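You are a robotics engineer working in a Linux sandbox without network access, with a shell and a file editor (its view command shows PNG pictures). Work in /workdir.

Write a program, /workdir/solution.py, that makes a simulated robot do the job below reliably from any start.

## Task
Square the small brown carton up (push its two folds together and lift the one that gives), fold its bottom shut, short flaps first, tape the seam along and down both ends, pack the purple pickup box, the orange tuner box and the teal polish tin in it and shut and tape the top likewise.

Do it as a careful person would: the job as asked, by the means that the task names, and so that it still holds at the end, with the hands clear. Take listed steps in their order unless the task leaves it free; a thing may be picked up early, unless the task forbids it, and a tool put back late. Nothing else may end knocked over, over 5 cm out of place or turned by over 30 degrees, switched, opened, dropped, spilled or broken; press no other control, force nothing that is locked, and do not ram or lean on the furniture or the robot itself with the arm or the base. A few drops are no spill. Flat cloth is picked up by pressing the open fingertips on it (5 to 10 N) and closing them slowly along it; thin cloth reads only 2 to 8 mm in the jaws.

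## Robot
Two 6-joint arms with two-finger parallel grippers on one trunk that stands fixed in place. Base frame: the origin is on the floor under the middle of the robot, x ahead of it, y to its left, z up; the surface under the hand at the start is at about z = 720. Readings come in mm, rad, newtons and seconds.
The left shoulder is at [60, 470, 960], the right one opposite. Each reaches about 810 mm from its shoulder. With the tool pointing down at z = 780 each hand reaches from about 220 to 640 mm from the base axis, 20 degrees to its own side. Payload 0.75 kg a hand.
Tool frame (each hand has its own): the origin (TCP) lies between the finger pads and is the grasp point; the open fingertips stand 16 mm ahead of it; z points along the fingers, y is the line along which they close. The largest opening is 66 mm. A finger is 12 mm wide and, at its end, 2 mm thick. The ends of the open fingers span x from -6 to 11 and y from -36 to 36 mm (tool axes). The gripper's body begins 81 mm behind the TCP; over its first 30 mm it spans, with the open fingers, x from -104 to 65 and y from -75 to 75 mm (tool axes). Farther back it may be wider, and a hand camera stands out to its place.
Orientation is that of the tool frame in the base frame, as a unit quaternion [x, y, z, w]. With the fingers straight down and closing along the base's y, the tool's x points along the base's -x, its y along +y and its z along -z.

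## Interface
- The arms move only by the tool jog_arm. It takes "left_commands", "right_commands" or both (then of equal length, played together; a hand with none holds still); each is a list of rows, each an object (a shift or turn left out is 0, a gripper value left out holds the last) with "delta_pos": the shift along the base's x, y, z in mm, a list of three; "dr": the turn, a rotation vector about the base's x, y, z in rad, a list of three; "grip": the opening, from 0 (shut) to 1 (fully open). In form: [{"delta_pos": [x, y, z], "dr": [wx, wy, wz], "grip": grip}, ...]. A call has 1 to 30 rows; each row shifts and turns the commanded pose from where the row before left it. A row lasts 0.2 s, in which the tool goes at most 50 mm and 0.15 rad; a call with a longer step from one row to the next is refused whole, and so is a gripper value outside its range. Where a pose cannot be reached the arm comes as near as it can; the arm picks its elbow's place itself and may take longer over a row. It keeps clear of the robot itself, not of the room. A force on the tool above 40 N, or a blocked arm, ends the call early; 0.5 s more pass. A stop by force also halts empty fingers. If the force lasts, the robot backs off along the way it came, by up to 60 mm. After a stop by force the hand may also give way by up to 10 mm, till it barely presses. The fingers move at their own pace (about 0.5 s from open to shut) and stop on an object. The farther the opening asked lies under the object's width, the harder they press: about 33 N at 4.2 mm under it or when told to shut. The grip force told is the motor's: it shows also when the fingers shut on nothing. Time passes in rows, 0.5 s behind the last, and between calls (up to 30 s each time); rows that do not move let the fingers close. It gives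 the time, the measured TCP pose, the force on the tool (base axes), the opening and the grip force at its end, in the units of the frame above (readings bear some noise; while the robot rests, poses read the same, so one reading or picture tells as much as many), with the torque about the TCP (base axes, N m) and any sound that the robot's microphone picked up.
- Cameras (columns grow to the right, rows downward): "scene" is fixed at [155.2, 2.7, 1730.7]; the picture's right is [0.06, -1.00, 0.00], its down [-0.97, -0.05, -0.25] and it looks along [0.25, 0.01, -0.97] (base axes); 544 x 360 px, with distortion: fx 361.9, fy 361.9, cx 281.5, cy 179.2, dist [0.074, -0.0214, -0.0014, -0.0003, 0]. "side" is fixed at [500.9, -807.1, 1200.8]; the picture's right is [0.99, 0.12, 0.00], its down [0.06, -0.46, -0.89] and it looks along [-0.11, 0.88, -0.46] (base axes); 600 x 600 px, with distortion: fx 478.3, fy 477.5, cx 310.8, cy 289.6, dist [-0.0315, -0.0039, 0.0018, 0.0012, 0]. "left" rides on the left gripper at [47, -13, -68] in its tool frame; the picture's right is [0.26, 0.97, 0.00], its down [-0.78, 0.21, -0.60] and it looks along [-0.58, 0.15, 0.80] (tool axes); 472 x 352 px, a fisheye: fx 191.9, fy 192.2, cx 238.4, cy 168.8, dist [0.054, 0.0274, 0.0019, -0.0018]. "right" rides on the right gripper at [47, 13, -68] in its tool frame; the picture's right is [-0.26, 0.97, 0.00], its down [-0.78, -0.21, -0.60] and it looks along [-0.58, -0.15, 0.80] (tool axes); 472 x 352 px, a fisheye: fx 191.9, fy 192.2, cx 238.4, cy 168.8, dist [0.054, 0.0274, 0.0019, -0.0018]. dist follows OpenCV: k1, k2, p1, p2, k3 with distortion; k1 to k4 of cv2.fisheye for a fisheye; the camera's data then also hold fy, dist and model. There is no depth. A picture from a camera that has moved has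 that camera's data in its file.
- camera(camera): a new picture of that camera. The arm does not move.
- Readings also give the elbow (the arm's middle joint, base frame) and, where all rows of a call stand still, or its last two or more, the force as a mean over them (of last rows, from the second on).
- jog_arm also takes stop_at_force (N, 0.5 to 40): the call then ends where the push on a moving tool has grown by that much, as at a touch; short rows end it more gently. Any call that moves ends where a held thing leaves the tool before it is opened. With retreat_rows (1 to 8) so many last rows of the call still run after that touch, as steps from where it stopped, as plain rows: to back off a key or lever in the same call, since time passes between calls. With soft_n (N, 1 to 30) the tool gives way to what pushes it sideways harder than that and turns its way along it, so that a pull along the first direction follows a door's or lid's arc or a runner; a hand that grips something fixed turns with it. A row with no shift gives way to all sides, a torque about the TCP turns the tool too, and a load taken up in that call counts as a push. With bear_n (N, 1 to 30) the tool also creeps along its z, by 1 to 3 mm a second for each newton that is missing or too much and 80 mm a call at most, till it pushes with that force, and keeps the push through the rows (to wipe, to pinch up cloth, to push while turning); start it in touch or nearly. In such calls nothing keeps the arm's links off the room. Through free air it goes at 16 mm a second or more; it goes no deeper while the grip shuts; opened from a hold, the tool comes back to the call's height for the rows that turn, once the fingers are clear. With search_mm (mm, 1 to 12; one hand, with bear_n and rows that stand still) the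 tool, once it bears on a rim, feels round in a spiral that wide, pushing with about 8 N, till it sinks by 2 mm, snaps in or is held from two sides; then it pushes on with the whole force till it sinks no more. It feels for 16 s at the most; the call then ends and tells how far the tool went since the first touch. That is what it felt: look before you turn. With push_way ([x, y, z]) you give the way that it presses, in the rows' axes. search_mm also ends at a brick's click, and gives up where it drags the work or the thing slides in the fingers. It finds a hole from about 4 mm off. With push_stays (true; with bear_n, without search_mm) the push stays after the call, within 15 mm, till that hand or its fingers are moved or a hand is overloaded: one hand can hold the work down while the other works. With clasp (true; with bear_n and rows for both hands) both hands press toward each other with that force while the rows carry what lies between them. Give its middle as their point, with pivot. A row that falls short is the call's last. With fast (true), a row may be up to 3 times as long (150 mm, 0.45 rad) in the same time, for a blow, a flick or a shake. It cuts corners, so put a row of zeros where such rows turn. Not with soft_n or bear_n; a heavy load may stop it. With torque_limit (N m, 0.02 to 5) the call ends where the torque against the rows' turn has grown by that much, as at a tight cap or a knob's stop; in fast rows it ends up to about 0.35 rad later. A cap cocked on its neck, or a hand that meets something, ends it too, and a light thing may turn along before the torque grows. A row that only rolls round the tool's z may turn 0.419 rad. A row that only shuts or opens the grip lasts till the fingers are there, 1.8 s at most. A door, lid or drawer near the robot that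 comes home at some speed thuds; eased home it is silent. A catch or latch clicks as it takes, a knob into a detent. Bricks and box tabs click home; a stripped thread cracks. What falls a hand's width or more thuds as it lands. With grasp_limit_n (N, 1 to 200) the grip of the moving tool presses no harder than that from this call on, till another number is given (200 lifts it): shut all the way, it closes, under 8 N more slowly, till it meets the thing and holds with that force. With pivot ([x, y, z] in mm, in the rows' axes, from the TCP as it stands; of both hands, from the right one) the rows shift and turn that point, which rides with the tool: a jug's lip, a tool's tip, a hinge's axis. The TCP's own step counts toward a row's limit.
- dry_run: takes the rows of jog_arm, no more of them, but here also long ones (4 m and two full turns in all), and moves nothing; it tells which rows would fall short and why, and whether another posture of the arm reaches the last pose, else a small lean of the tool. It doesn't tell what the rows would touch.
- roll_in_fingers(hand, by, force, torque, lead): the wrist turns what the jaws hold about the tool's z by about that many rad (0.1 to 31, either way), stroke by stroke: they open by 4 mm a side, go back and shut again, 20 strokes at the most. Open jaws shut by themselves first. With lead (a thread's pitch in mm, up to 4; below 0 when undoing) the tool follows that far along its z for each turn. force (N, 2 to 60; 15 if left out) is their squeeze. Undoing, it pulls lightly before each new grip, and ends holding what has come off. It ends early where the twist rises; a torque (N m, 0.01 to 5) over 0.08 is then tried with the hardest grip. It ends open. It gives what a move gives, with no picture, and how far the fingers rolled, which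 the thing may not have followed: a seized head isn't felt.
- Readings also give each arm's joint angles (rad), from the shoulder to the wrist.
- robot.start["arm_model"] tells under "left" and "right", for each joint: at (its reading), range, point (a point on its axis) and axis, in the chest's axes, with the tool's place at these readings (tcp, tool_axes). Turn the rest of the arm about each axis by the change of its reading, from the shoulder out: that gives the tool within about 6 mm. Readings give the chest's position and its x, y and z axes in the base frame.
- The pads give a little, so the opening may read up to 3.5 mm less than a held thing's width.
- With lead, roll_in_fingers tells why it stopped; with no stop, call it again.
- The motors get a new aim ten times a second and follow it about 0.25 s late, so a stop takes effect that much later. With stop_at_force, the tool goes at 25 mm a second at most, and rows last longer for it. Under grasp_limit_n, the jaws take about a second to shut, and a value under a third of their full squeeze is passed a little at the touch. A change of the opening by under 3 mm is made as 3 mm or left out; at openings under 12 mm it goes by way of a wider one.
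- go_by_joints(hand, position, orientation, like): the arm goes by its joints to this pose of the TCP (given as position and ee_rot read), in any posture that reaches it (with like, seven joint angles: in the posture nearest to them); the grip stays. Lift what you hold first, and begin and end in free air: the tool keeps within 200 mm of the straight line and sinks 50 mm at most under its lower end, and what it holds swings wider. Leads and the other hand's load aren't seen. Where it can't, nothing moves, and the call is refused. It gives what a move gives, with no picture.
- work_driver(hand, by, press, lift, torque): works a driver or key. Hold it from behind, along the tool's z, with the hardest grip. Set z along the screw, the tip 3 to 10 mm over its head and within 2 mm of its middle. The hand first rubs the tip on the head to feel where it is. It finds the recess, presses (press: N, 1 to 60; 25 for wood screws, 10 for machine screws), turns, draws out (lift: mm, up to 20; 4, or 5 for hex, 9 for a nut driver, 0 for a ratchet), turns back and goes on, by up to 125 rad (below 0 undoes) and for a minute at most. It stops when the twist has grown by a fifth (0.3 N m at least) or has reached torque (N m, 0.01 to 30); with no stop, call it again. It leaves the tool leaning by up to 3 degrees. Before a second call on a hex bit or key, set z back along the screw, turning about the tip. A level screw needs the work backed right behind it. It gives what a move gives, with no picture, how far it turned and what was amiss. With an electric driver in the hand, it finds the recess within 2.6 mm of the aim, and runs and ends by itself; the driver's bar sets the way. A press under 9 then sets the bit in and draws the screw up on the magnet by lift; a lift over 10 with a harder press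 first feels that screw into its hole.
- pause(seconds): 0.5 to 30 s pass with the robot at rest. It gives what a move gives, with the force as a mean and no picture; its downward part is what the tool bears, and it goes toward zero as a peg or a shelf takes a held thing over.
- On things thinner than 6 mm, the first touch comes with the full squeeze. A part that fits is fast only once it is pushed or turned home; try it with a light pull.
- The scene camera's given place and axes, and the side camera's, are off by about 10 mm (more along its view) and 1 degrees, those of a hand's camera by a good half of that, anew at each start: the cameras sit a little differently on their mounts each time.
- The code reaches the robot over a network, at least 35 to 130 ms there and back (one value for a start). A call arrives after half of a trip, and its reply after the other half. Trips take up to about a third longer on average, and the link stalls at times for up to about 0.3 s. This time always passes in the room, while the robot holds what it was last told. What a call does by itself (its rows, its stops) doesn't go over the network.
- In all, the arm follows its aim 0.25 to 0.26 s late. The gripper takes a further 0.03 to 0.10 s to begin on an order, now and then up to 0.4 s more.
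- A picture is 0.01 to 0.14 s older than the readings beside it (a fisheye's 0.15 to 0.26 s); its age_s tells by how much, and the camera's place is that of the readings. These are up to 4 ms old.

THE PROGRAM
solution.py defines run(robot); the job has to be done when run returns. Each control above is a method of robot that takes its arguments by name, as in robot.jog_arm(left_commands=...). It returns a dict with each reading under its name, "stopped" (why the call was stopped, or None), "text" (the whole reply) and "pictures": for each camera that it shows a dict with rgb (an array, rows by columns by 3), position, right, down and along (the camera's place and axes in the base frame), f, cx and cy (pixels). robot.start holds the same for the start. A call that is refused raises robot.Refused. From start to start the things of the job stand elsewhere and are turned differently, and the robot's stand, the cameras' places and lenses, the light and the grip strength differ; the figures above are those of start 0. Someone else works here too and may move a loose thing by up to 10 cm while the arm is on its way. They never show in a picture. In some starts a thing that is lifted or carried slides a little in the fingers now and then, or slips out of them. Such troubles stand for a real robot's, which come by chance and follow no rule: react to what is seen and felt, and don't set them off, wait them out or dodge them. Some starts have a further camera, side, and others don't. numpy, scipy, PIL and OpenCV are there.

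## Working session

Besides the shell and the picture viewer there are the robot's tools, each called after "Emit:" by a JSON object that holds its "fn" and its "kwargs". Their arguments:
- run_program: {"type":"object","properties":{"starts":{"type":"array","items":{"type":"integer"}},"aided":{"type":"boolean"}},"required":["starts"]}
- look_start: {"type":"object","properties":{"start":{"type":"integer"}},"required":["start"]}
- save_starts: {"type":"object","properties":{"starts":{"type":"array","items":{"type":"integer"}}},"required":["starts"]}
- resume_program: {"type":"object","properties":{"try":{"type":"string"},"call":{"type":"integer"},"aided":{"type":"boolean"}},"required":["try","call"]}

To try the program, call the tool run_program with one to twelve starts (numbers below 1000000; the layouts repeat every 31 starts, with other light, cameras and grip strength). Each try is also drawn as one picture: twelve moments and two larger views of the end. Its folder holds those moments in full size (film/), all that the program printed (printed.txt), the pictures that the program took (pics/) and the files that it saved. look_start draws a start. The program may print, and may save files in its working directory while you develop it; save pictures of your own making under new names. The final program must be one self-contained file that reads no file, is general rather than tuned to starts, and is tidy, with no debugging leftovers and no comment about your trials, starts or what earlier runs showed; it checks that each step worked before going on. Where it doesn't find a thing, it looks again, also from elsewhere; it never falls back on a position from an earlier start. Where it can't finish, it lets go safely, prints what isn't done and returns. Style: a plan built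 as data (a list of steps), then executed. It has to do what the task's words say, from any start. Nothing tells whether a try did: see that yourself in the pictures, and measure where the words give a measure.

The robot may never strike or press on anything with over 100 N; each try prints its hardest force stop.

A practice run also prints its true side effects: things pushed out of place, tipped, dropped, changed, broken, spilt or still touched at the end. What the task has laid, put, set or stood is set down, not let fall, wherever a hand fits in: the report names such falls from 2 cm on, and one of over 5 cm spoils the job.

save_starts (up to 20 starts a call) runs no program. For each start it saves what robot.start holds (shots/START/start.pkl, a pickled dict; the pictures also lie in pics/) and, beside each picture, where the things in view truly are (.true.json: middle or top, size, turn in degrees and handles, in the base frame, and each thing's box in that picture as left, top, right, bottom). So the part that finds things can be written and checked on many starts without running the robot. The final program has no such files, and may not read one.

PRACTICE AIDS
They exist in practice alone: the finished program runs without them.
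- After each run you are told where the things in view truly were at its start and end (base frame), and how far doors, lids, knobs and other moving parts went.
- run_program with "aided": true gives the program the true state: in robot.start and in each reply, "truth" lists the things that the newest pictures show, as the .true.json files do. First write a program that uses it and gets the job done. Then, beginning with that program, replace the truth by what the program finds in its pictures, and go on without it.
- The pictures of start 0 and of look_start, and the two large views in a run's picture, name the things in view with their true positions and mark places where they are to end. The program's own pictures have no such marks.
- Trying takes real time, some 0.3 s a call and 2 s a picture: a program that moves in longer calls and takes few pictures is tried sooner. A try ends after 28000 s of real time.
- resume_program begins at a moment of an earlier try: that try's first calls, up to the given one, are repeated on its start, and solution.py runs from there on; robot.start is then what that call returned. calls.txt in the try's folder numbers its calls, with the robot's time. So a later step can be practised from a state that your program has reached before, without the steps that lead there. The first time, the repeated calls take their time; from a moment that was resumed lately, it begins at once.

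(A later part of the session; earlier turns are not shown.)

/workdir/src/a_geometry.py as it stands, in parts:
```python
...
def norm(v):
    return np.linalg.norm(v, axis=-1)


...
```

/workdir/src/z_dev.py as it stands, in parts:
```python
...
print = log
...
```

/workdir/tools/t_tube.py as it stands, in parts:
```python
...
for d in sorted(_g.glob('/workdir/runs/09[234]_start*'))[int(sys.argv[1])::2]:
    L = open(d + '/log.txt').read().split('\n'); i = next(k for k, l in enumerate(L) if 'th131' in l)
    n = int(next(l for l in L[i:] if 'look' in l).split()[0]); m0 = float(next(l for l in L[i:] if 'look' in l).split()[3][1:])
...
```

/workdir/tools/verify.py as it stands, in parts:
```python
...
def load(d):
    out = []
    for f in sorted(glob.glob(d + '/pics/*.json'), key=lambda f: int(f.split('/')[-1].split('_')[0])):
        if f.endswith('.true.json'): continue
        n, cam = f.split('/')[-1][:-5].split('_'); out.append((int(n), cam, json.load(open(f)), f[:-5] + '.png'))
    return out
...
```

Emit:
{"fn": "run_program", "kwargs": {"starts": [3021,3022,3035,3036,3041,3047,3048,3049,3050,3057,3059,3061], "aided": true}}

```text
start 3021: the program ran to its end; ended at 1733 s after 916 calls; force stops 0; side effects: none; picture: runs/099_start3021/film.png
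truly, at the start (base frame, mm): small brown carton middle [405.0, -157.0, 722.0], turned -95.0 degrees; purple pickup box middle [416.0, 273.0, 749.0], turned 17.0 degrees; small brown carton inside top [360.0, -153.0, 793.0], turned -95.0 degrees; orange tuner box middle [440.0, 181.0, 751.0], turned 10.0 degrees; teal polish tin middle [463.0, 89.0, 754.0], turned 14.0 degrees; small brown carton left bottom flap middle [326.0, -114.0, 728.0], turned to 0.0 degrees (shut 90.0, open 0.0); small brown carton front bottom flap middle [319.0, -149.0, 722.0], turned to 0.0 degrees (shut 90.0, open 0.0); small brown carton left wall middle [408.0, -122.0, 728.0], turned to 2.0 degrees (shut 90.0, open 0.0); order board middle [440.0, 181.0, 724.0], turned 14.0 degrees; small brown carton back bottom flap middle [307.0, -288.0, 731.0], turned to 0.0 degrees (shut 90.0, open 0.0); small brown carton back wall middle [393.0, -296.0, 731.0], turned to 178.0 degrees (shut 90.0, open 0.0); small brown carton left top flap middle [490.0, -129.0, 728.0], turned to 0.0 degrees (shut 90.0, open 0.0); small brown carton right bottom flap middle [307.0, -324.0, 724.0], turned to -0.0 degrees (shut 90.0, open 0.0); small brown carton front top flap middle [491.0, -164.0, 722.0], turned to 0.0 degrees (shut 90.0, open 0.0); small brown carton right wall middle [390.0, -331.0, 724.0], turned to 2.0 degrees (shut 90.0, open 0.0); small brown carton back top flap middle [479.0, -304.0, 731.0], turned to 0.0 degrees (shut 90.0, open 0.0)
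truly, at the end (base frame, mm): small brown carton middle [334.0, -193.0, 772.0], turned 129.0 degrees; red tape gun middle [421.0, -515.0, 749.0], turned 16.0 degrees
truly, parts that move: small brown carton left bottom flap turns from 90 (shut) to 0 (open) degrees: 0 at the start, -2.5 to 124.6 on the way, 89.7 at the end; small brown carton front bottom flap turns from 90 (shut) to 0 (open) degrees: 0 at the start, -0.1 to 90.4 on the way, 90 at the end; small brown carton left wall turns from 90 (shut) to 0 (open) degrees: 2 at the start, 2 to 135 on the way, 87.3 at the end; small brown carton back bottom flap turns from 90 (shut) to 0 (open) degrees: 0 at the start, -1 to 90.3 on the way, 90 at the end; small brown carton back wall turns from 90 (shut) to 0 (open) degrees: 178 at the start, 45 to 178 on the way, 92.7 at the end; small brown carton left top flap turns from 90 (shut) to 0 (open) degrees: 0 at the start, 0 to 124.5 on the way, 90 at the end; small brown carton right bottom flap turns from 90 (shut) to 0 (open) degrees: -0 at the start, -5 to 121.6 on the way, 89.7 at the end; small brown carton front top flap turns from 90 (shut) to 0 (open) degrees: 0 at the start, -1.2 to 90.3 on the way, 90.3 at the end

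start 3022: the program ran to its end; ended at 1701 s after 895 calls; force stops 0; side effects: none; picture: runs/099_start3022/film.png
truly, at the start (base frame, mm): small brown carton middle [313.0, -117.0, 722.0], turned -87.0 degrees; purple pickup box middle [484.0, 107.0, 749.0], turned -167.0 degrees; small brown carton inside top [268.0, -119.0, 793.0], turned -87.0 degrees; orange tuner box middle [468.0, 201.0, 751.0], turned -174.0 degrees; teal polish tin middle [452.0, 295.0, 754.0], turned -170.0 degrees; small brown carton left wall middle [310.0, -82.0, 728.0], turned to 2.0 degrees (shut 90.0, open 0.0); small brown carton left top flap middle [393.0, -77.0, 728.0], turned to 0.0 degrees (shut 90.0, open 0.0); small brown carton front top flap middle [399.0, -112.0, 722.0], turned to 0.0 degrees (shut 90.0, open 0.0); small brown carton back wall middle [321.0, -256.0, 731.0], turned to 178.0 degrees (shut 90.0, open 0.0); small brown carton left bottom flap middle [228.0, -87.0, 728.0], turned to 0.0 degrees (shut 90.0, open 0.0); small brown carton front bottom flap middle [226.0, -122.0, 722.0], turned to 0.0 degrees (shut 90.0, open 0.0); small brown carton back top flap middle [407.0, -251.0, 731.0], turned to 0.0 degrees (shut 90.0, open 0.0); small brown carton back bottom flap middle [235.0, -261.0, 731.0], turned to 0.0 degrees (shut 90.0, open 0.0); small brown carton right wall middle [323.0, -292.0, 724.0], turned to 2.0 degrees (shut 90.0, open 0.0); small brown carton right top flap middle [405.0, -287.0, 724.0], turned to -0.0 degrees (shut 90.0, open 0.0); order board middle [468.0, 201.0, 724.0], turned -170.0 degrees
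truly, at the end (base frame, mm): small brown carton middle [338.0, -190.0, 772.0], turned 128.0 degrees; small brown carton inside top [395.0, -146.0, 728.0], turned 128.0 degrees; red tape gun middle [402.0, -474.0, 749.0], turned 22.0 degrees
truly, parts that move: small brown carton left wall turns from 90 (shut) to 0 (open) degrees: 2 at the start, 2 to 135 on the way, 87.3 at the end; small brown carton left top flap turns from 90 (shut) to 0 (open) degrees: 0 at the start, 0 to 124.9 on the way, 90 at the end; small brown carton front top flap turns from 90 (shut) to 0 (open) degrees: 0 at the start, -0.5 to 90.3 on the way, 90.2 at the end; small brown carton back wall turns from 90 (shut) to 0 (open) degrees: 178 at the start, 45 to 178 on the way, 92.7 at the end; small brown carton left bottom flap turns from 90 (shut) to 0 (open) degrees: 0 at the start, -4 to 124.6 on the way, 89.7 at the end; small brown carton front bottom flap turns from 90 (shut) to 0 (open) degrees: 0 at the start, 0 to 90.4 on the way, 90 at the end; small brown carton back top flap turns from 90 (shut) to 0 (open) degrees: 0 at the start, -3.7 to 90.4 on the way, 90.3 at the end; small brown carton back bottom flap turns from 90 (shut) to 0 (open) degrees: 0 at the start, -0.5 to 90.3 on the way, 90 at the end

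start 3035: the program ran to its end; ended at 1730 s after 914 calls; force stops 0; side effects: none; picture: runs/099_start3035/film.png
truly, at the start (base frame, mm): small brown carton middle [358.0, -152.0, 722.0], turned -98.0 degrees; purple pickup box middle [338.0, 170.0, 749.0], turned 66.0 degrees; small brown carton inside top [314.0, -146.0, 793.0], turned -98.0 degrees; orange tuner box middle [423.0, 127.0, 751.0], turned 59.0 degrees; teal polish tin middle [508.0, 84.0, 754.0], turned 63.0 degrees; order board middle [423.0, 127.0, 724.0], turned 63.0 degrees; small brown carton left wall middle [363.0, -117.0, 728.0], turned to 2.0 degrees (shut 90.0, open 0.0); small brown carton back wall middle [339.0, -290.0, 731.0], turned to 178.0 degrees (shut 90.0, open 0.0); small brown carton front top flap middle [443.0, -164.0, 722.0], turned to 0.0 degrees (shut 90.0, open 0.0); small brown carton left top flap middle [444.0, -128.0, 728.0], turned to 0.0 degrees (shut 90.0, open 0.0); small brown carton back top flap middle [424.0, -302.0, 731.0], turned to 0.0 degrees (shut 90.0, open 0.0); small brown carton front bottom flap middle [272.0, -140.0, 722.0], turned to 0.0 degrees (shut 90.0, open 0.0); small brown carton left bottom flap middle [281.0, -106.0, 728.0], turned to 0.0 degrees (shut 90.0, open 0.0); small brown carton back bottom flap middle [253.0, -279.0, 731.0], turned to 0.0 degrees (shut 90.0, open 0.0); small brown carton right wall middle [334.0, -325.0, 724.0], turned to 2.0 degrees (shut 90.0, open 0.0); small brown carton right top flap middle [416.0, -336.0, 724.0], turned to -0.0 degrees (shut 90.0, open 0.0)
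truly, at the end (base frame, mm): small brown carton middle [337.0, -200.0, 772.0], turned 129.0 degrees; red tape gun middle [411.0, -508.0, 749.0], turned -21.0 degrees
truly, parts that move: small brown carton left wall turns from 90 (shut) to 0 (open) degrees: 2 at the start, 2 to 135 on the way, 87.3 at the end; small brown carton back wall turns from 90 (shut) to 0 (open) degrees: 178 at the start, 45 to 178 on the way, 92.7 at the end; small brown carton front top flap turns from 90 (shut) to 0 (open) degrees: 0 at the start, -1.5 to 90.3 on the way, 90.3 at the end; small brown carton left top flap turns from 90 (shut) to 0 (open) degrees: 0 at the start, -0.2 to 118.8 on the way, 90 at the end; small brown carton back top flap turns from 90 (shut) to 0 (open) degrees: 0 at the start, -2 to 90.3 on the way, 90.3 at the end; small brown carton front bottom flap turns from 90 (shut) to 0 (open) degrees: 0 at the start, 0 to 90.4 on the way, 90 at the end; small brown carton left bottom flap turns from 90 (shut) to 0 (open) degrees: 0 at the start, -3.5 to 124.5 on the way, 89.7 at the end; small brown carton back bottom flap turns from 90 (shut) to 0 (open) degrees: 0 at the start, -0.2 to 90.3 on the way, 90 at the end

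start 3036: the program ran to its end; ended at 1878 s after 1058 calls; force stops 0; side effects: none; picture: runs/099_start3036/film.png
truly, at the start (base frame, mm): small brown carton middle [455.0, -107.0, 722.0], turned -79.0 degrees; purple pickup box middle [568.0, 150.0, 749.0], turned -90.0 degrees; small brown carton inside top [412.0, -115.0, 793.0], turned -79.0 degrees; orange tuner box middle [473.0, 154.0, 751.0], turned -97.0 degrees; teal polish tin middle [378.0, 159.0, 754.0], turned -93.0 degrees; small brown carton front bottom flap middle [371.0, -123.0, 722.0], turned to 0.0 degrees (shut 90.0, open 0.0); small brown carton back bottom flap middle [397.0, -260.0, 731.0], turned to 0.0 degrees (shut 90.0, open 0.0); small brown carton left bottom flap middle [368.0, -88.0, 728.0], turned to 0.0 degrees (shut 90.0, open 0.0); small brown carton back wall middle [481.0, -244.0, 731.0], turned to 178.0 degrees (shut 90.0, open 0.0); small brown carton left wall middle [449.0, -72.0, 728.0], turned to 2.0 degrees (shut 90.0, open 0.0); small brown carton left top flap middle [530.0, -57.0, 728.0], turned to 0.0 degrees (shut 90.0, open 0.0); small brown carton front top flap middle [540.0, -91.0, 722.0], turned to 0.0 degrees (shut 90.0, open 0.0); small brown carton back top flap middle [566.0, -228.0, 731.0], turned to 0.0 degrees (shut 90.0, open 0.0); red tape gun middle [404.0, -452.0, 749.0], turned -14.0 degrees; order board middle [473.0, 154.0, 724.0], turned -93.0 degrees
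truly, at the end (base frame, mm): small brown carton middle [321.0, -193.0, 772.0], turned 128.0 degrees; small brown carton inside top [377.0, -148.0, 728.0], turned 128.0 degrees; red tape gun middle [400.0, -475.0, 749.0], turned 0.0 degrees
truly, parts that move: small brown carton front bottom flap turns from 90 (shut) to 0 (open) degrees: 0 at the start, 0 to 90.4 on the way, 90 at the end; small brown carton back bottom flap turns from 90 (shut) to 0 (open) degrees: 0 at the start, 0 to 90.3 on the way, 90 at the end; small brown carton left bottom flap turns from 90 (shut) to 0 (open) degrees: 0 at the start, -3.1 to 124.3 on the way, 89.7 at the end; small brown carton back wall turns from 90 (shut) to 0 (open) degrees: 178 at the start, 45 to 178 on the way, 90.8 at the end; small brown carton left wall turns from 90 (shut) to 0 (open) degrees: 2 at the start, 2 to 135 on the way, 89.2 at the end; small brown carton left top flap turns from 90 (shut) to 0 (open) degrees: 0 at the start, 0 to 118.7 on the way, 90 at the end; small brown carton front top flap turns from 90 (shut) to 0 (open) degrees: 0 at the start, -4.3 to 90.2 on the way, 90.1 at the end; small brown carton back top flap turns from 90 (shut) to 0 (open) degrees: 0 at the start, -0.8 to 90.4 on the way, 90.3 at the end

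start 3041: the program ran to its end; ended at 1679 s after 911 calls; force stops 0; side effects: none; picture: runs/099_start3041/film.png
truly, at the start (base frame, mm): small brown carton middle [373.0, -180.0, 722.0], turned -89.0 degrees; purple pickup box middle [289.0, 46.0, 749.0], turned 128.0 degrees; small brown carton inside top [328.0, -181.0, 793.0], turned -89.0 degrees; orange tuner box middle [367.0, 101.0, 751.0], turned 121.0 degrees; teal polish tin middle [444.0, 156.0, 754.0], turned 125.0 degrees; small brown carton back top flap middle [462.0, -318.0, 731.0], turned to 0.0 degrees (shut 90.0, open 0.0); small brown carton right top flap middle [459.0, -353.0, 724.0], turned to -0.0 degrees (shut 90.0, open 0.0); small brown carton back wall middle [376.0, -320.0, 731.0], turned to 178.0 degrees (shut 90.0, open 0.0); small brown carton right wall middle [376.0, -355.0, 724.0], turned to 2.0 degrees (shut 90.0, open 0.0); order board middle [367.0, 101.0, 724.0], turned 125.0 degrees; red tape gun middle [358.0, -559.0, 749.0], turned 21.0 degrees; small brown carton right bottom flap middle [294.0, -357.0, 724.0], turned to -0.0 degrees (shut 90.0, open 0.0); small brown carton back bottom flap middle [289.0, -321.0, 731.0], turned to 0.0 degrees (shut 90.0, open 0.0); small brown carton front top flap middle [459.0, -178.0, 722.0], turned to 0.0 degrees (shut 90.0, open 0.0); small brown carton left top flap middle [454.0, -143.0, 728.0], turned to 0.0 degrees (shut 90.0, open 0.0); small brown carton left wall middle [372.0, -145.0, 728.0], turned to 2.0 degrees (shut 90.0, open 0.0)
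truly, at the end (base frame, mm): small brown carton middle [335.0, -197.0, 772.0], turned 128.0 degrees; small brown carton inside top [391.0, -152.0, 728.0], turned 128.0 degrees; red tape gun middle [368.0, -550.0, 749.0], turned 23.0 degrees
truly, parts that move: small brown carton back top flap turns from 90 (shut) to 0 (open) degrees: 0 at the start, -1 to 90.3 on the way, 90.3 at the end; small brown carton right top flap turns from 90 (shut) to 0 (open) degrees: -0 at the start, -2.4 to 114 on the way, 90 at the end; small brown carton back wall turns from 90 (shut) to 0 (open) degrees: 178 at the start, 45 to 178 on the way, 92 at the end; small brown carton right wall turns from 90 (shut) to 0 (open) degrees: 2 at the start, 2 to 135 on the way, 88 at the end; small brown carton right bottom flap turns from 90 (shut) to 0 (open) degrees: -0 at the start, -4.9 to 121.4 on the way, 89.7 at the end; small brown carton back bottom flap turns from 90 (shut) to 0 (open) degrees: 0 at the start, -2.2 to 90.3 on the way, 90 at the end; small brown carton front top flap turns from 90 (shut) to 0 (open) degrees: 0 at the start, -1.3 to 90.3 on the way, 90.2 at the end; small brown carton left top flap turns from 90 (shut) to 0 (open) degrees: 0 at the start, -0.5 to 118.7 on the way, 90 at the end

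start 3047: the program ran to its end; ended at 1700 s after 927 calls; force stops 0; side effects: none; picture: runs/099_start3047/film.png
truly, at the start (base frame, mm): small brown carton middle [366.0, -120.0, 722.0], turned -85.0 degrees; purple pickup box middle [492.0, 91.0, 749.0], turned -171.0 degrees; small brown carton inside top [321.0, -124.0, 793.0], turned -85.0 degrees; orange tuner box middle [482.0, 185.0, 751.0], turned -178.0 degrees; teal polish tin middle [473.0, 280.0, 754.0], turned -174.0 degrees; small brown carton left wall middle [363.0, -85.0, 728.0], turned to 2.0 degrees (shut 90.0, open 0.0); small brown carton left bottom flap middle [281.0, -92.0, 728.0], turned to 0.0 degrees (shut 90.0, open 0.0); small brown carton front bottom flap middle [280.0, -127.0, 722.0], turned to 0.0 degrees (shut 90.0, open 0.0); small brown carton left top flap middle [445.0, -78.0, 728.0], turned to 0.0 degrees (shut 90.0, open 0.0); small brown carton front top flap middle [452.0, -113.0, 722.0], turned to 0.0 degrees (shut 90.0, open 0.0); small brown carton back wall middle [377.0, -260.0, 731.0], turned to 178.0 degrees (shut 90.0, open 0.0); small brown carton back bottom flap middle [291.0, -267.0, 731.0], turned to 0.0 degrees (shut 90.0, open 0.0); order board middle [482.0, 185.0, 724.0], turned -174.0 degrees; small brown carton back top flap middle [463.0, -253.0, 731.0], turned to 0.0 degrees (shut 90.0, open 0.0); carton leaflet middle [693.0, -260.0, 853.0], turned -103.0 degrees; red tape gun middle [359.0, -492.0, 749.0], turned -5.0 degrees
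truly, at the end (base frame, mm): small brown carton middle [334.0, -192.0, 772.0], turned 128.0 degrees; red tape gun middle [367.0, -466.0, 749.0], turned 14.0 degrees
truly, parts that move: small brown carton left wall turns from 90 (shut) to 0 (open) degrees: 2 at the start, 2 to 135 on the way, 88.1 at the end; small brown carton left bottom flap turns from 90 (shut) to 0 (open) degrees: 0 at the start, -4.6 to 124.4 on the way, 89.7 at the end; small brown carton front bottom flap turns from 90 (shut) to 0 (open) degrees: 0 at the start, 0 to 90.4 on the way, 90 at the end; small brown carton left top flap turns from 90 (shut) to 0 (open) degrees: 0 at the start, -0.7 to 124.5 on the way, 90 at the end; small brown carton front top flap turns from 90 (shut) to 0 (open) degrees: 0 at the start, -1.8 to 90.3 on the way, 90.2 at the end; small brown carton back wall turns from 90 (shut) to 0 (open) degrees: 178 at the start, 45 to 178 on the way, 91.9 at the end; small brown carton back bottom flap turns from 90 (shut) to 0 (open) degrees: 0 at the start, -1.1 to 90.3 on the way, 90 at the end; small brown carton back top flap turns from 90 (shut) to 0 (open) degrees: 0 at the start, -2.3 to 90.4 on the way, 90.3 at the end

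start 3048: the program ran to its end; ended at 1699 s after 941 calls; force stops 0; side effects: none; picture: runs/099_start3048/film.png
truly, at the start (base frame, mm): small brown carton middle [395.0, -124.0, 722.0], turned -119.0 degrees; purple pickup box middle [549.0, 118.0, 749.0], turned -113.0 degrees; small brown carton inside top [356.0, -102.0, 793.0], turned -119.0 degrees; orange tuner box middle [464.0, 160.0, 751.0], turned -120.0 degrees; teal polish tin middle [379.0, 202.0, 754.0], turned -116.0 degrees; small brown carton back top flap middle [403.0, -288.0, 731.0], turned to 0.0 degrees (shut 90.0, open 0.0); small brown carton back wall middle [328.0, -246.0, 731.0], turned to 178.0 degrees (shut 90.0, open 0.0); small brown carton front top flap middle [471.0, -166.0, 722.0], turned to 0.0 degrees (shut 90.0, open 0.0); small brown carton left top flap middle [484.0, -133.0, 728.0], turned to 0.0 degrees (shut 90.0, open 0.0); small brown carton left wall middle [412.0, -93.0, 728.0], turned to 2.0 degrees (shut 90.0, open 0.0); order board middle [464.0, 160.0, 724.0], turned -116.0 degrees; small brown carton back bottom flap middle [252.0, -204.0, 731.0], turned to 0.0 degrees (shut 90.0, open 0.0); small brown carton left bottom flap middle [340.0, -53.0, 728.0], turned to 0.0 degrees (shut 90.0, open 0.0); small brown carton front bottom flap middle [320.0, -82.0, 722.0], turned to 0.0 degrees (shut 90.0, open 0.0); red tape gun middle [433.0, -453.0, 749.0], turned -25.0 degrees
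truly, at the end (base frame, mm): small brown carton middle [343.0, -195.0, 772.0], turned 127.0 degrees; red tape gun middle [446.0, -452.0, 749.0], turned -26.0 degrees
truly, parts that move: small brown carton back top flap turns from 90 (shut) to 0 (open) degrees: 0 at the start, -2 to 90.3 on the way, 90.3 at the end; small brown carton back wall turns from 90 (shut) to 0 (open) degrees: 178 at the start, 45 to 178 on the way, 92.7 at the end; small brown carton front top flap turns from 90 (shut) to 0 (open) degrees: 0 at the start, -2.4 to 90.3 on the way, 90.3 at the end; small brown carton left top flap turns from 90 (shut) to 0 (open) degrees: 0 at the start, 0 to 125 on the way, 90 at the end; small brown carton left wall turns from 90 (shut) to 0 (open) degrees: 2 at the start, 2 to 135 on the way, 87.3 at the end; small brown carton back bottom flap turns from 90 (shut) to 0 (open) degrees: 0 at the start, -0.8 to 90.3 on the way, 90 at the end; small brown carton left bottom flap turns from 90 (shut) to 0 (open) degrees: 0 at the start, -4.1 to 124.7 on the way, 89.7 at the end; small brown carton front bottom flap turns from 90 (shut) to 0 (open) degrees: 0 at the start, 0 to 90.4 on the way, 90 at the end

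start 3049: the program ran to its end; ended at 1898 s after 1038 calls; force stops 1, the hardest at 40 N; side effects: none; picture: runs/099_start3049/film.png
truly, at the start (base frame, mm): small brown carton middle [376.0, -41.0, 722.0], turned -98.0 degrees; purple pickup box middle [335.0, 240.0, 749.0], turned 86.0 degrees; small brown carton inside top [332.0, -35.0, 793.0], turned -98.0 degrees; orange tuner box middle [430.0, 228.0, 751.0], turned 79.0 degrees; teal polish tin middle [524.0, 216.0, 754.0], turned 83.0 degrees; small brown carton left bottom flap middle [299.0, 5.0, 728.0], turned to 0.0 degrees (shut 90.0, open 0.0); small brown carton front bottom flap middle [290.0, -30.0, 722.0], turned to 0.0 degrees (shut 90.0, open 0.0); small brown carton left wall middle [381.0, -6.0, 728.0], turned to 2.0 degrees (shut 90.0, open 0.0); small brown carton back bottom flap middle [271.0, -168.0, 731.0], turned to 0.0 degrees (shut 90.0, open 0.0); small brown carton back wall middle [357.0, -180.0, 731.0], turned to 178.0 degrees (shut 90.0, open 0.0); small brown carton left top flap middle [462.0, -18.0, 728.0], turned to 0.0 degrees (shut 90.0, open 0.0); small brown carton front top flap middle [461.0, -53.0, 722.0], turned to 0.0 degrees (shut 90.0, open 0.0); order board middle [430.0, 228.0, 724.0], turned 83.0 degrees; small brown carton back top flap middle [443.0, -192.0, 731.0], turned to 0.0 degrees (shut 90.0, open 0.0)
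truly, at the end (base frame, mm): small brown carton middle [330.0, -193.0, 772.0], turned 128.0 degrees; red tape gun middle [404.0, -438.0, 749.0], turned 22.0 degrees
truly, parts that move: small brown carton left bottom flap turns from 90 (shut) to 0 (open) degrees: 0 at the start, -4.8 to 124.2 on the way, 89.7 at the end; small brown carton front bottom flap turns from 90 (shut) to 0 (open) degrees: 0 at the start, 0 to 90.4 on the way, 90 at the end; small brown carton left wall turns from 90 (shut) to 0 (open) degrees: 2 at the start, 2 to 135 on the way, 87.3 at the end; small brown carton back bottom flap turns from 90 (shut) to 0 (open) degrees: 0 at the start, -0.7 to 90.3 on the way, 90 at the end; small brown carton back wall turns from 90 (shut) to 0 (open) degrees: 178 at the start, 45 to 178 on the way, 92.7 at the end; small brown carton left top flap turns from 90 (shut) to 0 (open) degrees: 0 at the start, -0.7 to 124.8 on the way, 90 at the end; small brown carton front top flap turns from 90 (shut) to 0 (open) degrees: 0 at the start, -1.9 to 90.3 on the way, 90.2 at the end; small brown carton back top flap turns from 90 (shut) to 0 (open) degrees: 0 at the start, -1.5 to 90.3 on the way, 90.3 at the end

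start 3050: the program ran to its end; ended at 1746 s after 962 calls; force stops 0; side effects: none; picture: runs/099_start3050/film.png
truly, at the start (base frame, mm): small brown carton middle [362.0, -113.0, 722.0], turned -62.0 degrees; purple pickup box middle [330.0, 100.0, 749.0], turned -169.0 degrees; small brown carton inside top [322.0, -134.0, 793.0], turned -62.0 degrees; orange tuner box middle [316.0, 194.0, 751.0], turned -176.0 degrees; teal polish tin middle [302.0, 288.0, 754.0], turned -172.0 degrees; small brown carton left bottom flap middle [272.0, -121.0, 728.0], turned to 0.0 degrees (shut 90.0, open 0.0); small brown carton left wall middle [345.0, -82.0, 728.0], turned to 2.0 degrees (shut 90.0, open 0.0); order board middle [316.0, 194.0, 724.0], turned -172.0 degrees; small brown carton front bottom flap middle [285.0, -153.0, 722.0], turned to 0.0 degrees (shut 90.0, open 0.0); small brown carton left top flap middle [418.0, -44.0, 728.0], turned to 0.0 degrees (shut 90.0, open 0.0); small brown carton back bottom flap middle [351.0, -277.0, 731.0], turned to 0.0 degrees (shut 90.0, open 0.0); small brown carton back wall middle [427.0, -237.0, 731.0], turned to 178.0 degrees (shut 90.0, open 0.0); small brown carton front top flap middle [438.0, -73.0, 722.0], turned to 0.0 degrees (shut 90.0, open 0.0); small brown carton right bottom flap middle [371.0, -306.0, 724.0], turned to -0.0 degrees (shut 90.0, open 0.0); small brown carton right wall middle [444.0, -268.0, 724.0], turned to 2.0 degrees (shut 90.0, open 0.0); small brown carton back top flap middle [503.0, -196.0, 731.0], turned to 0.0 degrees (shut 90.0, open 0.0)
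truly, at the end (base frame, mm): small brown carton middle [339.0, -197.0, 772.0], turned 128.0 degrees; red tape gun middle [364.0, -466.0, 749.0], turned -27.0 degrees
truly, parts that move: small brown carton left bottom flap turns from 90 (shut) to 0 (open) degrees: 0 at the start, -2.9 to 124.4 on the way, 89.7 at the end; small brown carton left wall turns from 90 (shut) to 0 (open) degrees: 2 at the start, 2 to 135 on the way, 87.3 at the end; small brown carton front bottom flap turns from 90 (shut) to 0 (open) degrees: 0 at the start, 0 to 90.4 on the way, 90 at the end; small brown carton left top flap turns from 90 (shut) to 0 (open) degrees: 0 at the start, -0.1 to 124.6 on the way, 90 at the end; small brown carton back bottom flap turns from 90 (shut) to 0 (open) degrees: 0 at the start, -0.8 to 90.3 on the way, 90 at the end; small brown carton back wall turns from 90 (shut) to 0 (open) degrees: 178 at the start, 45 to 178 on the way, 92.7 at the end; small brown carton front top flap turns from 90 (shut) to 0 (open) degrees: 0 at the start, -0.8 to 90.3 on the way, 90.2 at the end; small brown carton right bottom flap turns from 90 (shut) to 0 (open) degrees: -0 at the start, -5 to 121.6 on the way, 89.7 at the end

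start 3057: the program ran to its end; ended at 1985 s after 1033 calls; force stops 0; side effects: none; picture: runs/099_start3057/film.png
truly, at the start (base frame, mm): small brown carton middle [410.0, -25.0, 722.0], turned -90.0 degrees; purple pickup box middle [392.0, 341.0, 749.0], turned 32.0 degrees; small brown carton inside top [365.0, -25.0, 793.0], turned -90.0 degrees; orange tuner box middle [437.0, 258.0, 751.0], turned 25.0 degrees; teal polish tin middle [482.0, 175.0, 754.0], turned 29.0 degrees; order board middle [437.0, 258.0, 724.0], turned 29.0 degrees; small brown carton left bottom flap middle [328.0, 10.0, 728.0], turned to 0.0 degrees (shut 90.0, open 0.0); small brown carton front bottom flap middle [324.0, -25.0, 722.0], turned to 0.0 degrees (shut 90.0, open 0.0); small brown carton left wall middle [410.0, 10.0, 728.0], turned to 2.0 degrees (shut 90.0, open 0.0); small brown carton back bottom flap middle [324.0, -165.0, 731.0], turned to 0.0 degrees (shut 90.0, open 0.0); small brown carton left top flap middle [492.0, 10.0, 728.0], turned to 0.0 degrees (shut 90.0, open 0.0); small brown carton right bottom flap middle [328.0, -200.0, 724.0], turned to -0.0 degrees (shut 90.0, open 0.0); small brown carton back wall middle [410.0, -165.0, 731.0], turned to 178.0 degrees (shut 90.0, open 0.0); small brown carton right wall middle [410.0, -200.0, 724.0], turned to 2.0 degrees (shut 90.0, open 0.0); small brown carton front top flap middle [496.0, -25.0, 722.0], turned to 0.0 degrees (shut 90.0, open 0.0); small brown carton back top flap middle [496.0, -165.0, 731.0], turned to 0.0 degrees (shut 90.0, open 0.0)
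truly, at the end (base frame, mm): small brown carton middle [336.0, -196.0, 772.0], turned 131.0 degrees; small brown carton inside top [391.0, -149.0, 728.0], turned 131.0 degrees; red tape gun middle [416.0, -406.0, 749.0], turned -8.0 degrees
truly, parts that move: small brown carton left bottom flap turns from 90 (shut) to 0 (open) degrees: 0 at the start, -3.5 to 124.4 on the way, 89.7 at the end; small brown carton front bottom flap turns from 90 (shut) to 0 (open) degrees: 0 at the start, 0 to 90.4 on the way, 90 at the end; small brown carton left wall turns from 90 (shut) to 0 (open) degrees: 2 at the start, 2 to 135 on the way, 87.3 at the end; small brown carton back bottom flap turns from 90 (shut) to 0 (open) degrees: 0 at the start, -0.7 to 90.3 on the way, 90.1 at the end; small brown carton left top flap turns from 90 (shut) to 0 (open) degrees: 0 at the start, -1.2 to 124.8 on the way, 90 at the end; small brown carton right bottom flap turns from 90 (shut) to 0 (open) degrees: -0 at the start, -5 to 121.3 on the way, 89.7 at the end; small brown carton back wall turns from 90 (shut) to 0 (open) degrees: 178 at the start, 45 to 178 on the way, 92.7 at the end; small brown carton right wall turns from 90 (shut) to 0 (open) degrees: 2 at the start, 2 to 135 on the way, 87.3 at the end

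start 3059: the program ran to its end; ended at 1806 s after 934 calls; force stops 0; side effects: none; picture: runs/099_start3059/film.png
truly, at the start (base frame, mm): small brown carton middle [484.0, -162.0, 722.0], turned -87.0 degrees; purple pickup box middle [401.0, 253.0, 749.0], turned 5.0 degrees; small brown carton inside top [440.0, -164.0, 793.0], turned -87.0 degrees; orange tuner box middle [404.0, 158.0, 751.0], turned -2.0 degrees; teal polish tin middle [406.0, 63.0, 754.0], turned 2.0 degrees; order board middle [404.0, 158.0, 724.0], turned 2.0 degrees; small brown carton left bottom flap middle [400.0, -131.0, 728.0], turned to 0.0 degrees (shut 90.0, open 0.0); small brown carton front bottom flap middle [398.0, -166.0, 722.0], turned to 0.0 degrees (shut 90.0, open 0.0); small brown carton back bottom flap middle [405.0, -306.0, 731.0], turned to 0.0 degrees (shut 90.0, open 0.0); small brown carton left wall middle [482.0, -126.0, 728.0], turned to 2.0 degrees (shut 90.0, open 0.0); small brown carton back wall middle [491.0, -301.0, 731.0], turned to 178.0 degrees (shut 90.0, open 0.0); small brown carton right bottom flap middle [411.0, -341.0, 724.0], turned to -0.0 degrees (shut 90.0, open 0.0); small brown carton right wall middle [493.0, -337.0, 724.0], turned to 2.0 degrees (shut 90.0, open 0.0); small brown carton left top flap middle [565.0, -122.0, 728.0], turned to 0.0 degrees (shut 90.0, open 0.0); small brown carton front top flap middle [570.0, -157.0, 722.0], turned to 0.0 degrees (shut 90.0, open 0.0); small brown carton back top flap middle [578.0, -297.0, 731.0], turned to 0.0 degrees (shut 90.0, open 0.0)
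truly, at the end (base frame, mm): small brown carton middle [335.0, -196.0, 772.0], turned 127.0 degrees; small brown carton inside top [392.0, -153.0, 728.0], turned 127.0 degrees; red tape gun middle [503.0, -514.0, 749.0], turned -23.0 degrees
truly, parts that move: small brown carton left bottom flap turns from 90 (shut) to 0 (open) degrees: 0 at the start, -3.8 to 124.3 on the way, 89.7 at the end; small brown carton front bottom flap turns from 90 (shut) to 0 (open) degrees: 0 at the start, 0 to 90.4 on the way, 90 at the end; small brown carton back bottom flap turns from 90 (shut) to 0 (open) degrees: 0 at the start, -3.7 to 90.3 on the way, 90 at the end; small brown carton left wall turns from 90 (shut) to 0 (open) degrees: 2 at the start, 2 to 135 on the way, 88 at the end; small brown carton back wall turns from 90 (shut) to 0 (open) degrees: 178 at the start, 45 to 178 on the way, 92 at the end; small brown carton right bottom flap turns from 90 (shut) to 0 (open) degrees: -0 at the start, -5.3 to 121.1 on the way, 89.7 at the end; small brown carton right wall turns from 90 (shut) to 0 (open) degrees: 2 at the start, 2 to 135 on the way, 88 at the end; small brown carton left top flap turns from 90 (shut) to 0 (open) degrees: 0 at the start, 0 to 124.6 on the way, 90 at the end

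start 3061: the program ran to its end; ended at 1895 s after 1005 calls; force stops 0; side effects: none; picture: runs/099_start3061/film.png
truly, at the start (base frame, mm): small brown carton middle [413.0, -207.0, 722.0], turned -103.0 degrees; purple pickup box middle [481.0, 12.0, 749.0], turned -161.0 degrees; small brown carton inside top [370.0, -197.0, 793.0], turned -103.0 degrees; orange tuner box middle [454.0, 103.0, 751.0], turned -168.0 degrees; teal polish tin middle [427.0, 194.0, 754.0], turned -164.0 degrees; small brown carton left wall middle [421.0, -173.0, 728.0], turned to 2.0 degrees (shut 90.0, open 0.0); order board middle [454.0, 103.0, 724.0], turned -164.0 degrees; small brown carton left top flap middle [501.0, -191.0, 728.0], turned to 0.0 degrees (shut 90.0, open 0.0); small brown carton front top flap middle [497.0, -226.0, 722.0], turned to 0.0 degrees (shut 90.0, open 0.0); small brown carton back wall middle [383.0, -344.0, 731.0], turned to 178.0 degrees (shut 90.0, open 0.0); small brown carton left bottom flap middle [340.0, -155.0, 728.0], turned to 0.0 degrees (shut 90.0, open 0.0); small brown carton front bottom flap middle [329.0, -188.0, 722.0], turned to 0.0 degrees (shut 90.0, open 0.0); small brown carton back top flap middle [467.0, -363.0, 731.0], turned to 0.0 degrees (shut 90.0, open 0.0); small brown carton back bottom flap middle [298.0, -325.0, 731.0], turned to 0.0 degrees (shut 90.0, open 0.0); red tape gun middle [372.0, -564.0, 749.0], turned 21.0 degrees; carton leaflet middle [775.0, -148.0, 853.0], turned -100.0 degrees
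truly, at the end (base frame, mm): small brown carton middle [336.0, -217.0, 772.0], turned 129.0 degrees; red tape gun middle [379.0, -558.0, 749.0], turned 23.0 degrees; small brown carton left top flap middle [433.0, -226.0, 819.0], turned to 90.0 degrees (shut 90.0, open 0.0)
truly, parts that move: small brown carton left wall turns from 90 (shut) to 0 (open) degrees: 2 at the start, 2 to 135 on the way, 87.3 at the end; small brown carton left top flap turns from 90 (shut) to 0 (open) degrees: 0 at the start, 0 to 124.5 on the way, 90 at the end; small brown carton front top flap turns from 90 (shut) to 0 (open) degrees: 0 at the start, -3 to 90.3 on the way, 90.3 at the end; small brown carton back wall turns from 90 (shut) to 0 (open) degrees: 178 at the start, 45 to 178 on the way, 92.7 at the end; small brown carton left bottom flap turns from 90 (shut) to 0 (open) degrees: 0 at the start, -3.1 to 124.2 on the way, 89.7 at the end; small brown carton front bottom flap turns from 90 (shut) to 0 (open) degrees: 0 at the start, -0.1 to 90.4 on the way, 90 at the end; small brown carton back top flap turns from 90 (shut) to 0 (open) degrees: 0 at the start, -2 to 90.3 on the way, 90.3 at the end; small brown carton back bottom flap turns from 90 (shut) to 0 (open) degrees: 0 at the start, -1 to 90.3 on the way, 90 at the end
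```

```bash
cd /workdir && cp -r src bak_src_099 && grep -H -B1 "TROUBLE\|FAILED" runs/099_start*/log.txt | grep -v '^--' | sed 's#runs/099_start##; s#/log.txt##; s/; the commanded pose.*//; s/\] \[(.*/]/' | cut -c1-170; grep -H "rolling the long\|sliding the" runs/099_start*/log.txt | cut -c1-200; grep -c "== end" runs/099_start*/log.txt | sed 's#runs/099_start##; s#/log.txt##' | tr '\n' ' '; cat > tools/drift.py <<'EOF'
"""drift.py RUN : how far the board, flannel and leaflet went in each try, and the gun's distance from home"""
import sys, glob, pickle, numpy as np
for d in sorted(glob.glob('/workdir/runs/%s_start*' % sys.argv[1])):
    M = pickle.load(open(d + '/marks.pkl', 'rb')); first, last = {}, {}
    for n in sorted(M):
        for k, t in M[n][2].items():
            if any(w in k for w in ('board', 'flannel', 'leaflet', 'gun')): first.setdefault(k, t); last[k] = t
    p = lambda t: np.array(t.get('centre', t.get('top')))[:2]
    print(d[-4:], *['%s %d/%d' % (k.split()[-1], np.linalg.norm(p(last[k]) - p(first[k])), ((last[k].get('yaw') or 0) - (first[k].get('yaw') or 0) + 90) % 180 - 90) for k in sorted(first)])
EOF
python3 tools/drift.py 099;  python3 tools/drift.py 097
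```

```text
3021-600 pack the tin: the tin has moved
3021:600 TROUBLE [('pack', 2607), ('pass_on', 2558), ('pick', 2504), ('check_closely', 1432)]
3035-601 pack the tin: the tin has moved
3035:601 TROUBLE [('pack', 2607), ('pass_on', 2558), ('pick', 2504), ('check_closely', 1432)]
3036-730 fold the long top flaps: a long flap has not come over the short ones
3036:730 TROUBLE [('fold_long_flaps', 2016), ('roll_long_flaps', 2009)]
3036-921 tape the top: stopped in row 19 (right hand): the held thing left the tool
3036:921 TROUBLE [('tape', 2366), ('put_gun_back', 2157), ('move', 369), ('send', 364)]
3036-973 tape the top: stopped in row 5 (right hand): the held thing left the tool
3036:973 TROUBLE [('recover_gun', 2734), ('lay_over', 2715), ('move', 369), ('send', 364)]
3041-540 pack the orange box: the orange box has moved
3041:540 TROUBLE [('pack', 2612), ('pick', 2504), ('check_closely', 1432)]
3047-611 pack the tin: the tin has moved
3047:611 TROUBLE [('pack', 2607), ('pass_on', 2558), ('pick', 2504), ('check_closely', 1432)]
3048-647 pack the tin: stopped in row 6 (right hand): the held thing left the tool
3048:647 TROUBLE [('pack', 2614), ('move', 369), ('send', 364)]
3049-310 tape the bottom: stopped in row 8 (right hand): the force on the tool passed its limit at 40 N (the readings are from after the stop)
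3049:310 TROUBLE [('tape', 2362), ('take_gun', 2141), ('grip_handle', 2128), ('settle', 383)] 
3049-435 tape the bottom: the tape does not hold the seam and both ends
3049:435 TROUBLE [('tape', 2370)] 
3050-631 pack the tin: the tin has moved
3050:631 TROUBLE [('pack', 2612), ('pick', 2504), ('check_closely', 1432)]
3057-393 tape the bottom: the roller does not come to rest on the end
3057:393 TROUBLE [('tape', 2364), ('tape_second_half', 2306), ('lay', 2278), ('land_on_second_end', 2272)] 
3061-581 pack the orange box: the orange box has moved
3061:581 TROUBLE [('pack', 2612), ('pick', 2504), ('check_closely', 1432)]
3061-607 pack the orange box: the orange box is not between the fingers
3061:607 TROUBLE [('pack', 2607), ('pass_on', 2558), ('pick', 2512), ('grasp', 1385)]
3061-633 pack the orange box: the orange box is not between the fingers
3061:633 TROUBLE [('pack', 2607), ('pass_on', 2558), ('pick', 2512), ('grasp', 1385)]
runs/099_start3036/log.txt:716 rolling the long flaps: a pose was out of reach
3021:1 3022:1 3035:1 3036:1 3041:1 3047:1 3048:1 3049:1 3050:1 3057:1 3059:1 3061:1 3021 flannel 2/0 leaflet 0/0 board 0/0 gun 12/1
3022 flannel 0/0 leaflet 0/0 board 0/0 gun 17/0
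3035 flannel 0/0 leaflet 0/0 board 0/0 gun 13/-3
3036 flannel 0/0 leaflet 0/0 board 0/0 gun 23/14
3041 flannel 0/0 leaflet 0/0 board 0/0 gun 13/2
3047 flannel 0/0 leaflet 5/1 board 0/0 gun 27/19
3048 flannel 0/0 leaflet 0/0 board 0/0 gun 13/-1
3049 flannel 0/0 leaflet 0/0 board 1/0 gun 28/1
3050 flannel 0/0 leaflet 0/0 board 0/0 gun 12/-9
3057 flannel 0/0 leaflet 0/0 board 0/0 gun 16/-8
3059 flannel 0/0 leaflet 0/0 board 0/0 gun 14/-7
3061 flannel 0/0 leaflet 0/0 board 0/0 gun 9/2
3012 flannel 0/0 leaflet 0/0 board 0/0 gun 15/0
3013 flannel 0/0 leaflet 0/0 board 0/0 gun 19/-17
3014 flannel 0/0 leaflet 0/0 board 0/0 gun 10/-6
3016 flannel 0/0 leaflet 14/3 board 0/0 board 0/0 gun 21/21
3017 flannel 0/0 leaflet 0/0 board 0/0 gun 14/-1
3018 flannel 0/0 leaflet 0/0 board 1/0 gun 17/1
3019 flannel 0/0 leaflet 0/0 board 0/0 gun 12/-9
3023 flannel 0/0 leaflet 0/0 board 0/0 gun 25/18
3024 flannel 0/0 leaflet 0/0 board 0/0 gun 12/1
3026 flannel 0/0 leaflet 0/0 board 0/0 gun 16/-8
3028 flannel 0/0 leaflet 0/0 board 0/-1 gun 25/-20
3030 flannel 138/0 leaflet 0/0 board 44/-13 gun 1/2
```

```bash
cd /workdir; ls; wc -l src/*.py; cat final.sh mk.sh; awk 'length>125 {print FILENAME": "FNR": "length}' src/*.py
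```

```text
__pycache__
b.sh
bak_src_082
bak_src_083
bak_src_087
bak_src_093
bak_src_094
bak_src_096
bak_src_099
build.sh
dev
final.sh
mk.sh
pics
runs
shots
sol_096.py
solution.py
src
src_bak_063
start0
tools
view
    90 src/a_geometry.py
   370 src/b_arm.py
   256 src/c_vision.py
   272 src/d_things.py
   289 src/e_sight.py
   232 src/f_job.py
   286 src/g_square.py
   231 src/h_flaps.py
   344 src/i_tape.py
   259 src/j_pack.py
   110 src/k_fallen.py
    90 src/y_plan.py
   136 src/z_dev.py
  2965 total
#!/bin/bash
# the clean program: the source without the harness and its log lines
cd /workdir; cat src/[a-y]_*.py | grep -vE '^\s*(sh|rg|ri|rs|rf|log)\(|\.noted(_trouble)?\(|# dev$' > solution.py; python3 -m py_compile solution.py && wc -l solution.py
#!/bin/bash
cd /workdir; cat src/[a-z]_*.py dev/x.py > solution.py; python3 -m py_compile solution.py
src/b_arm.py: 188: 128
src/b_arm.py: 233: 127
src/b_arm.py: 282: 126
src/b_arm.py: 347: 127
src/d_things.py: 67: 126
src/d_things.py: 232: 129
src/e_sight.py: 50: 130
src/e_sight.py: 125: 128
src/e_sight.py: 150: 144
src/e_sight.py: 167: 134
src/e_sight.py: 176: 127
src/e_sight.py: 278: 128
src/e_sight.py: 283: 133
src/f_job.py: 91: 129
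src/f_job.py: 124: 127
src/f_job.py: 198: 132
src/g_square.py: 9: 128
src/g_square.py: 39: 133
src/g_square.py: 50: 128
src/g_square.py: 246: 131
src/g_square.py: 254: 128
src/g_square.py: 264: 128
src/g_square.py: 273: 128
src/h_flaps.py: 63: 126
src/h_flaps.py: 105: 127
src/h_flaps.py: 110: 128
src/i_tape.py: 18: 131
src/i_tape.py: 70: 127
src/i_tape.py: 127: 127
src/i_tape.py: 183: 127
src/i_tape.py: 202: 131
src/i_tape.py: 300: 131
src/j_pack.py: 32: 128
src/j_pack.py: 72: 134
src/k_fallen.py: 40: 130
src/k_fallen.py: 54: 126
src/k_fallen.py: 76: 132
src/z_dev.py: 8: 146
src/z_dev.py: 20: 155
src/z_dev.py: 24: 215
src/z_dev.py: 32: 180
src/z_dev.py: 33: 161
src/z_dev.py: 35: 135
src/z_dev.py: 38: 170
src/z_dev.py: 44: 129
src/z_dev.py: 49: 127
src/z_dev.py: 50: 221
src/z_dev.py: 51: 128
src/z_dev.py: 55: 148
src/z_dev.py: 59: 158
src/z_dev.py: 65: 176
src/z_dev.py: 70: 142
src/z_dev.py: 74: 241
src/z_dev.py: 76: 225
src/z_dev.py: 80: 201
src/z_dev.py: 81: 161
src/z_dev.py: 82: 171
src/z_dev.py: 88: 243
src/z_dev.py: 91: 187
src/z_dev.py: 94: 210
src/z_dev.py: 96: 450
src/z_dev.py: 100: 281
src/z_dev.py: 104: 344
src/z_dev.py: 106: 204
src/z_dev.py: 109: 229
src/z_dev.py: 111: 232
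src/z_dev.py: 114: 221
src/z_dev.py: 122: 155
src/z_dev.py: 123: 217
src/z_dev.py: 127: 179
src/z_dev.py: 132: 246
src/z_dev.py: 133: 179
src/z_dev.py: 136: 240
```

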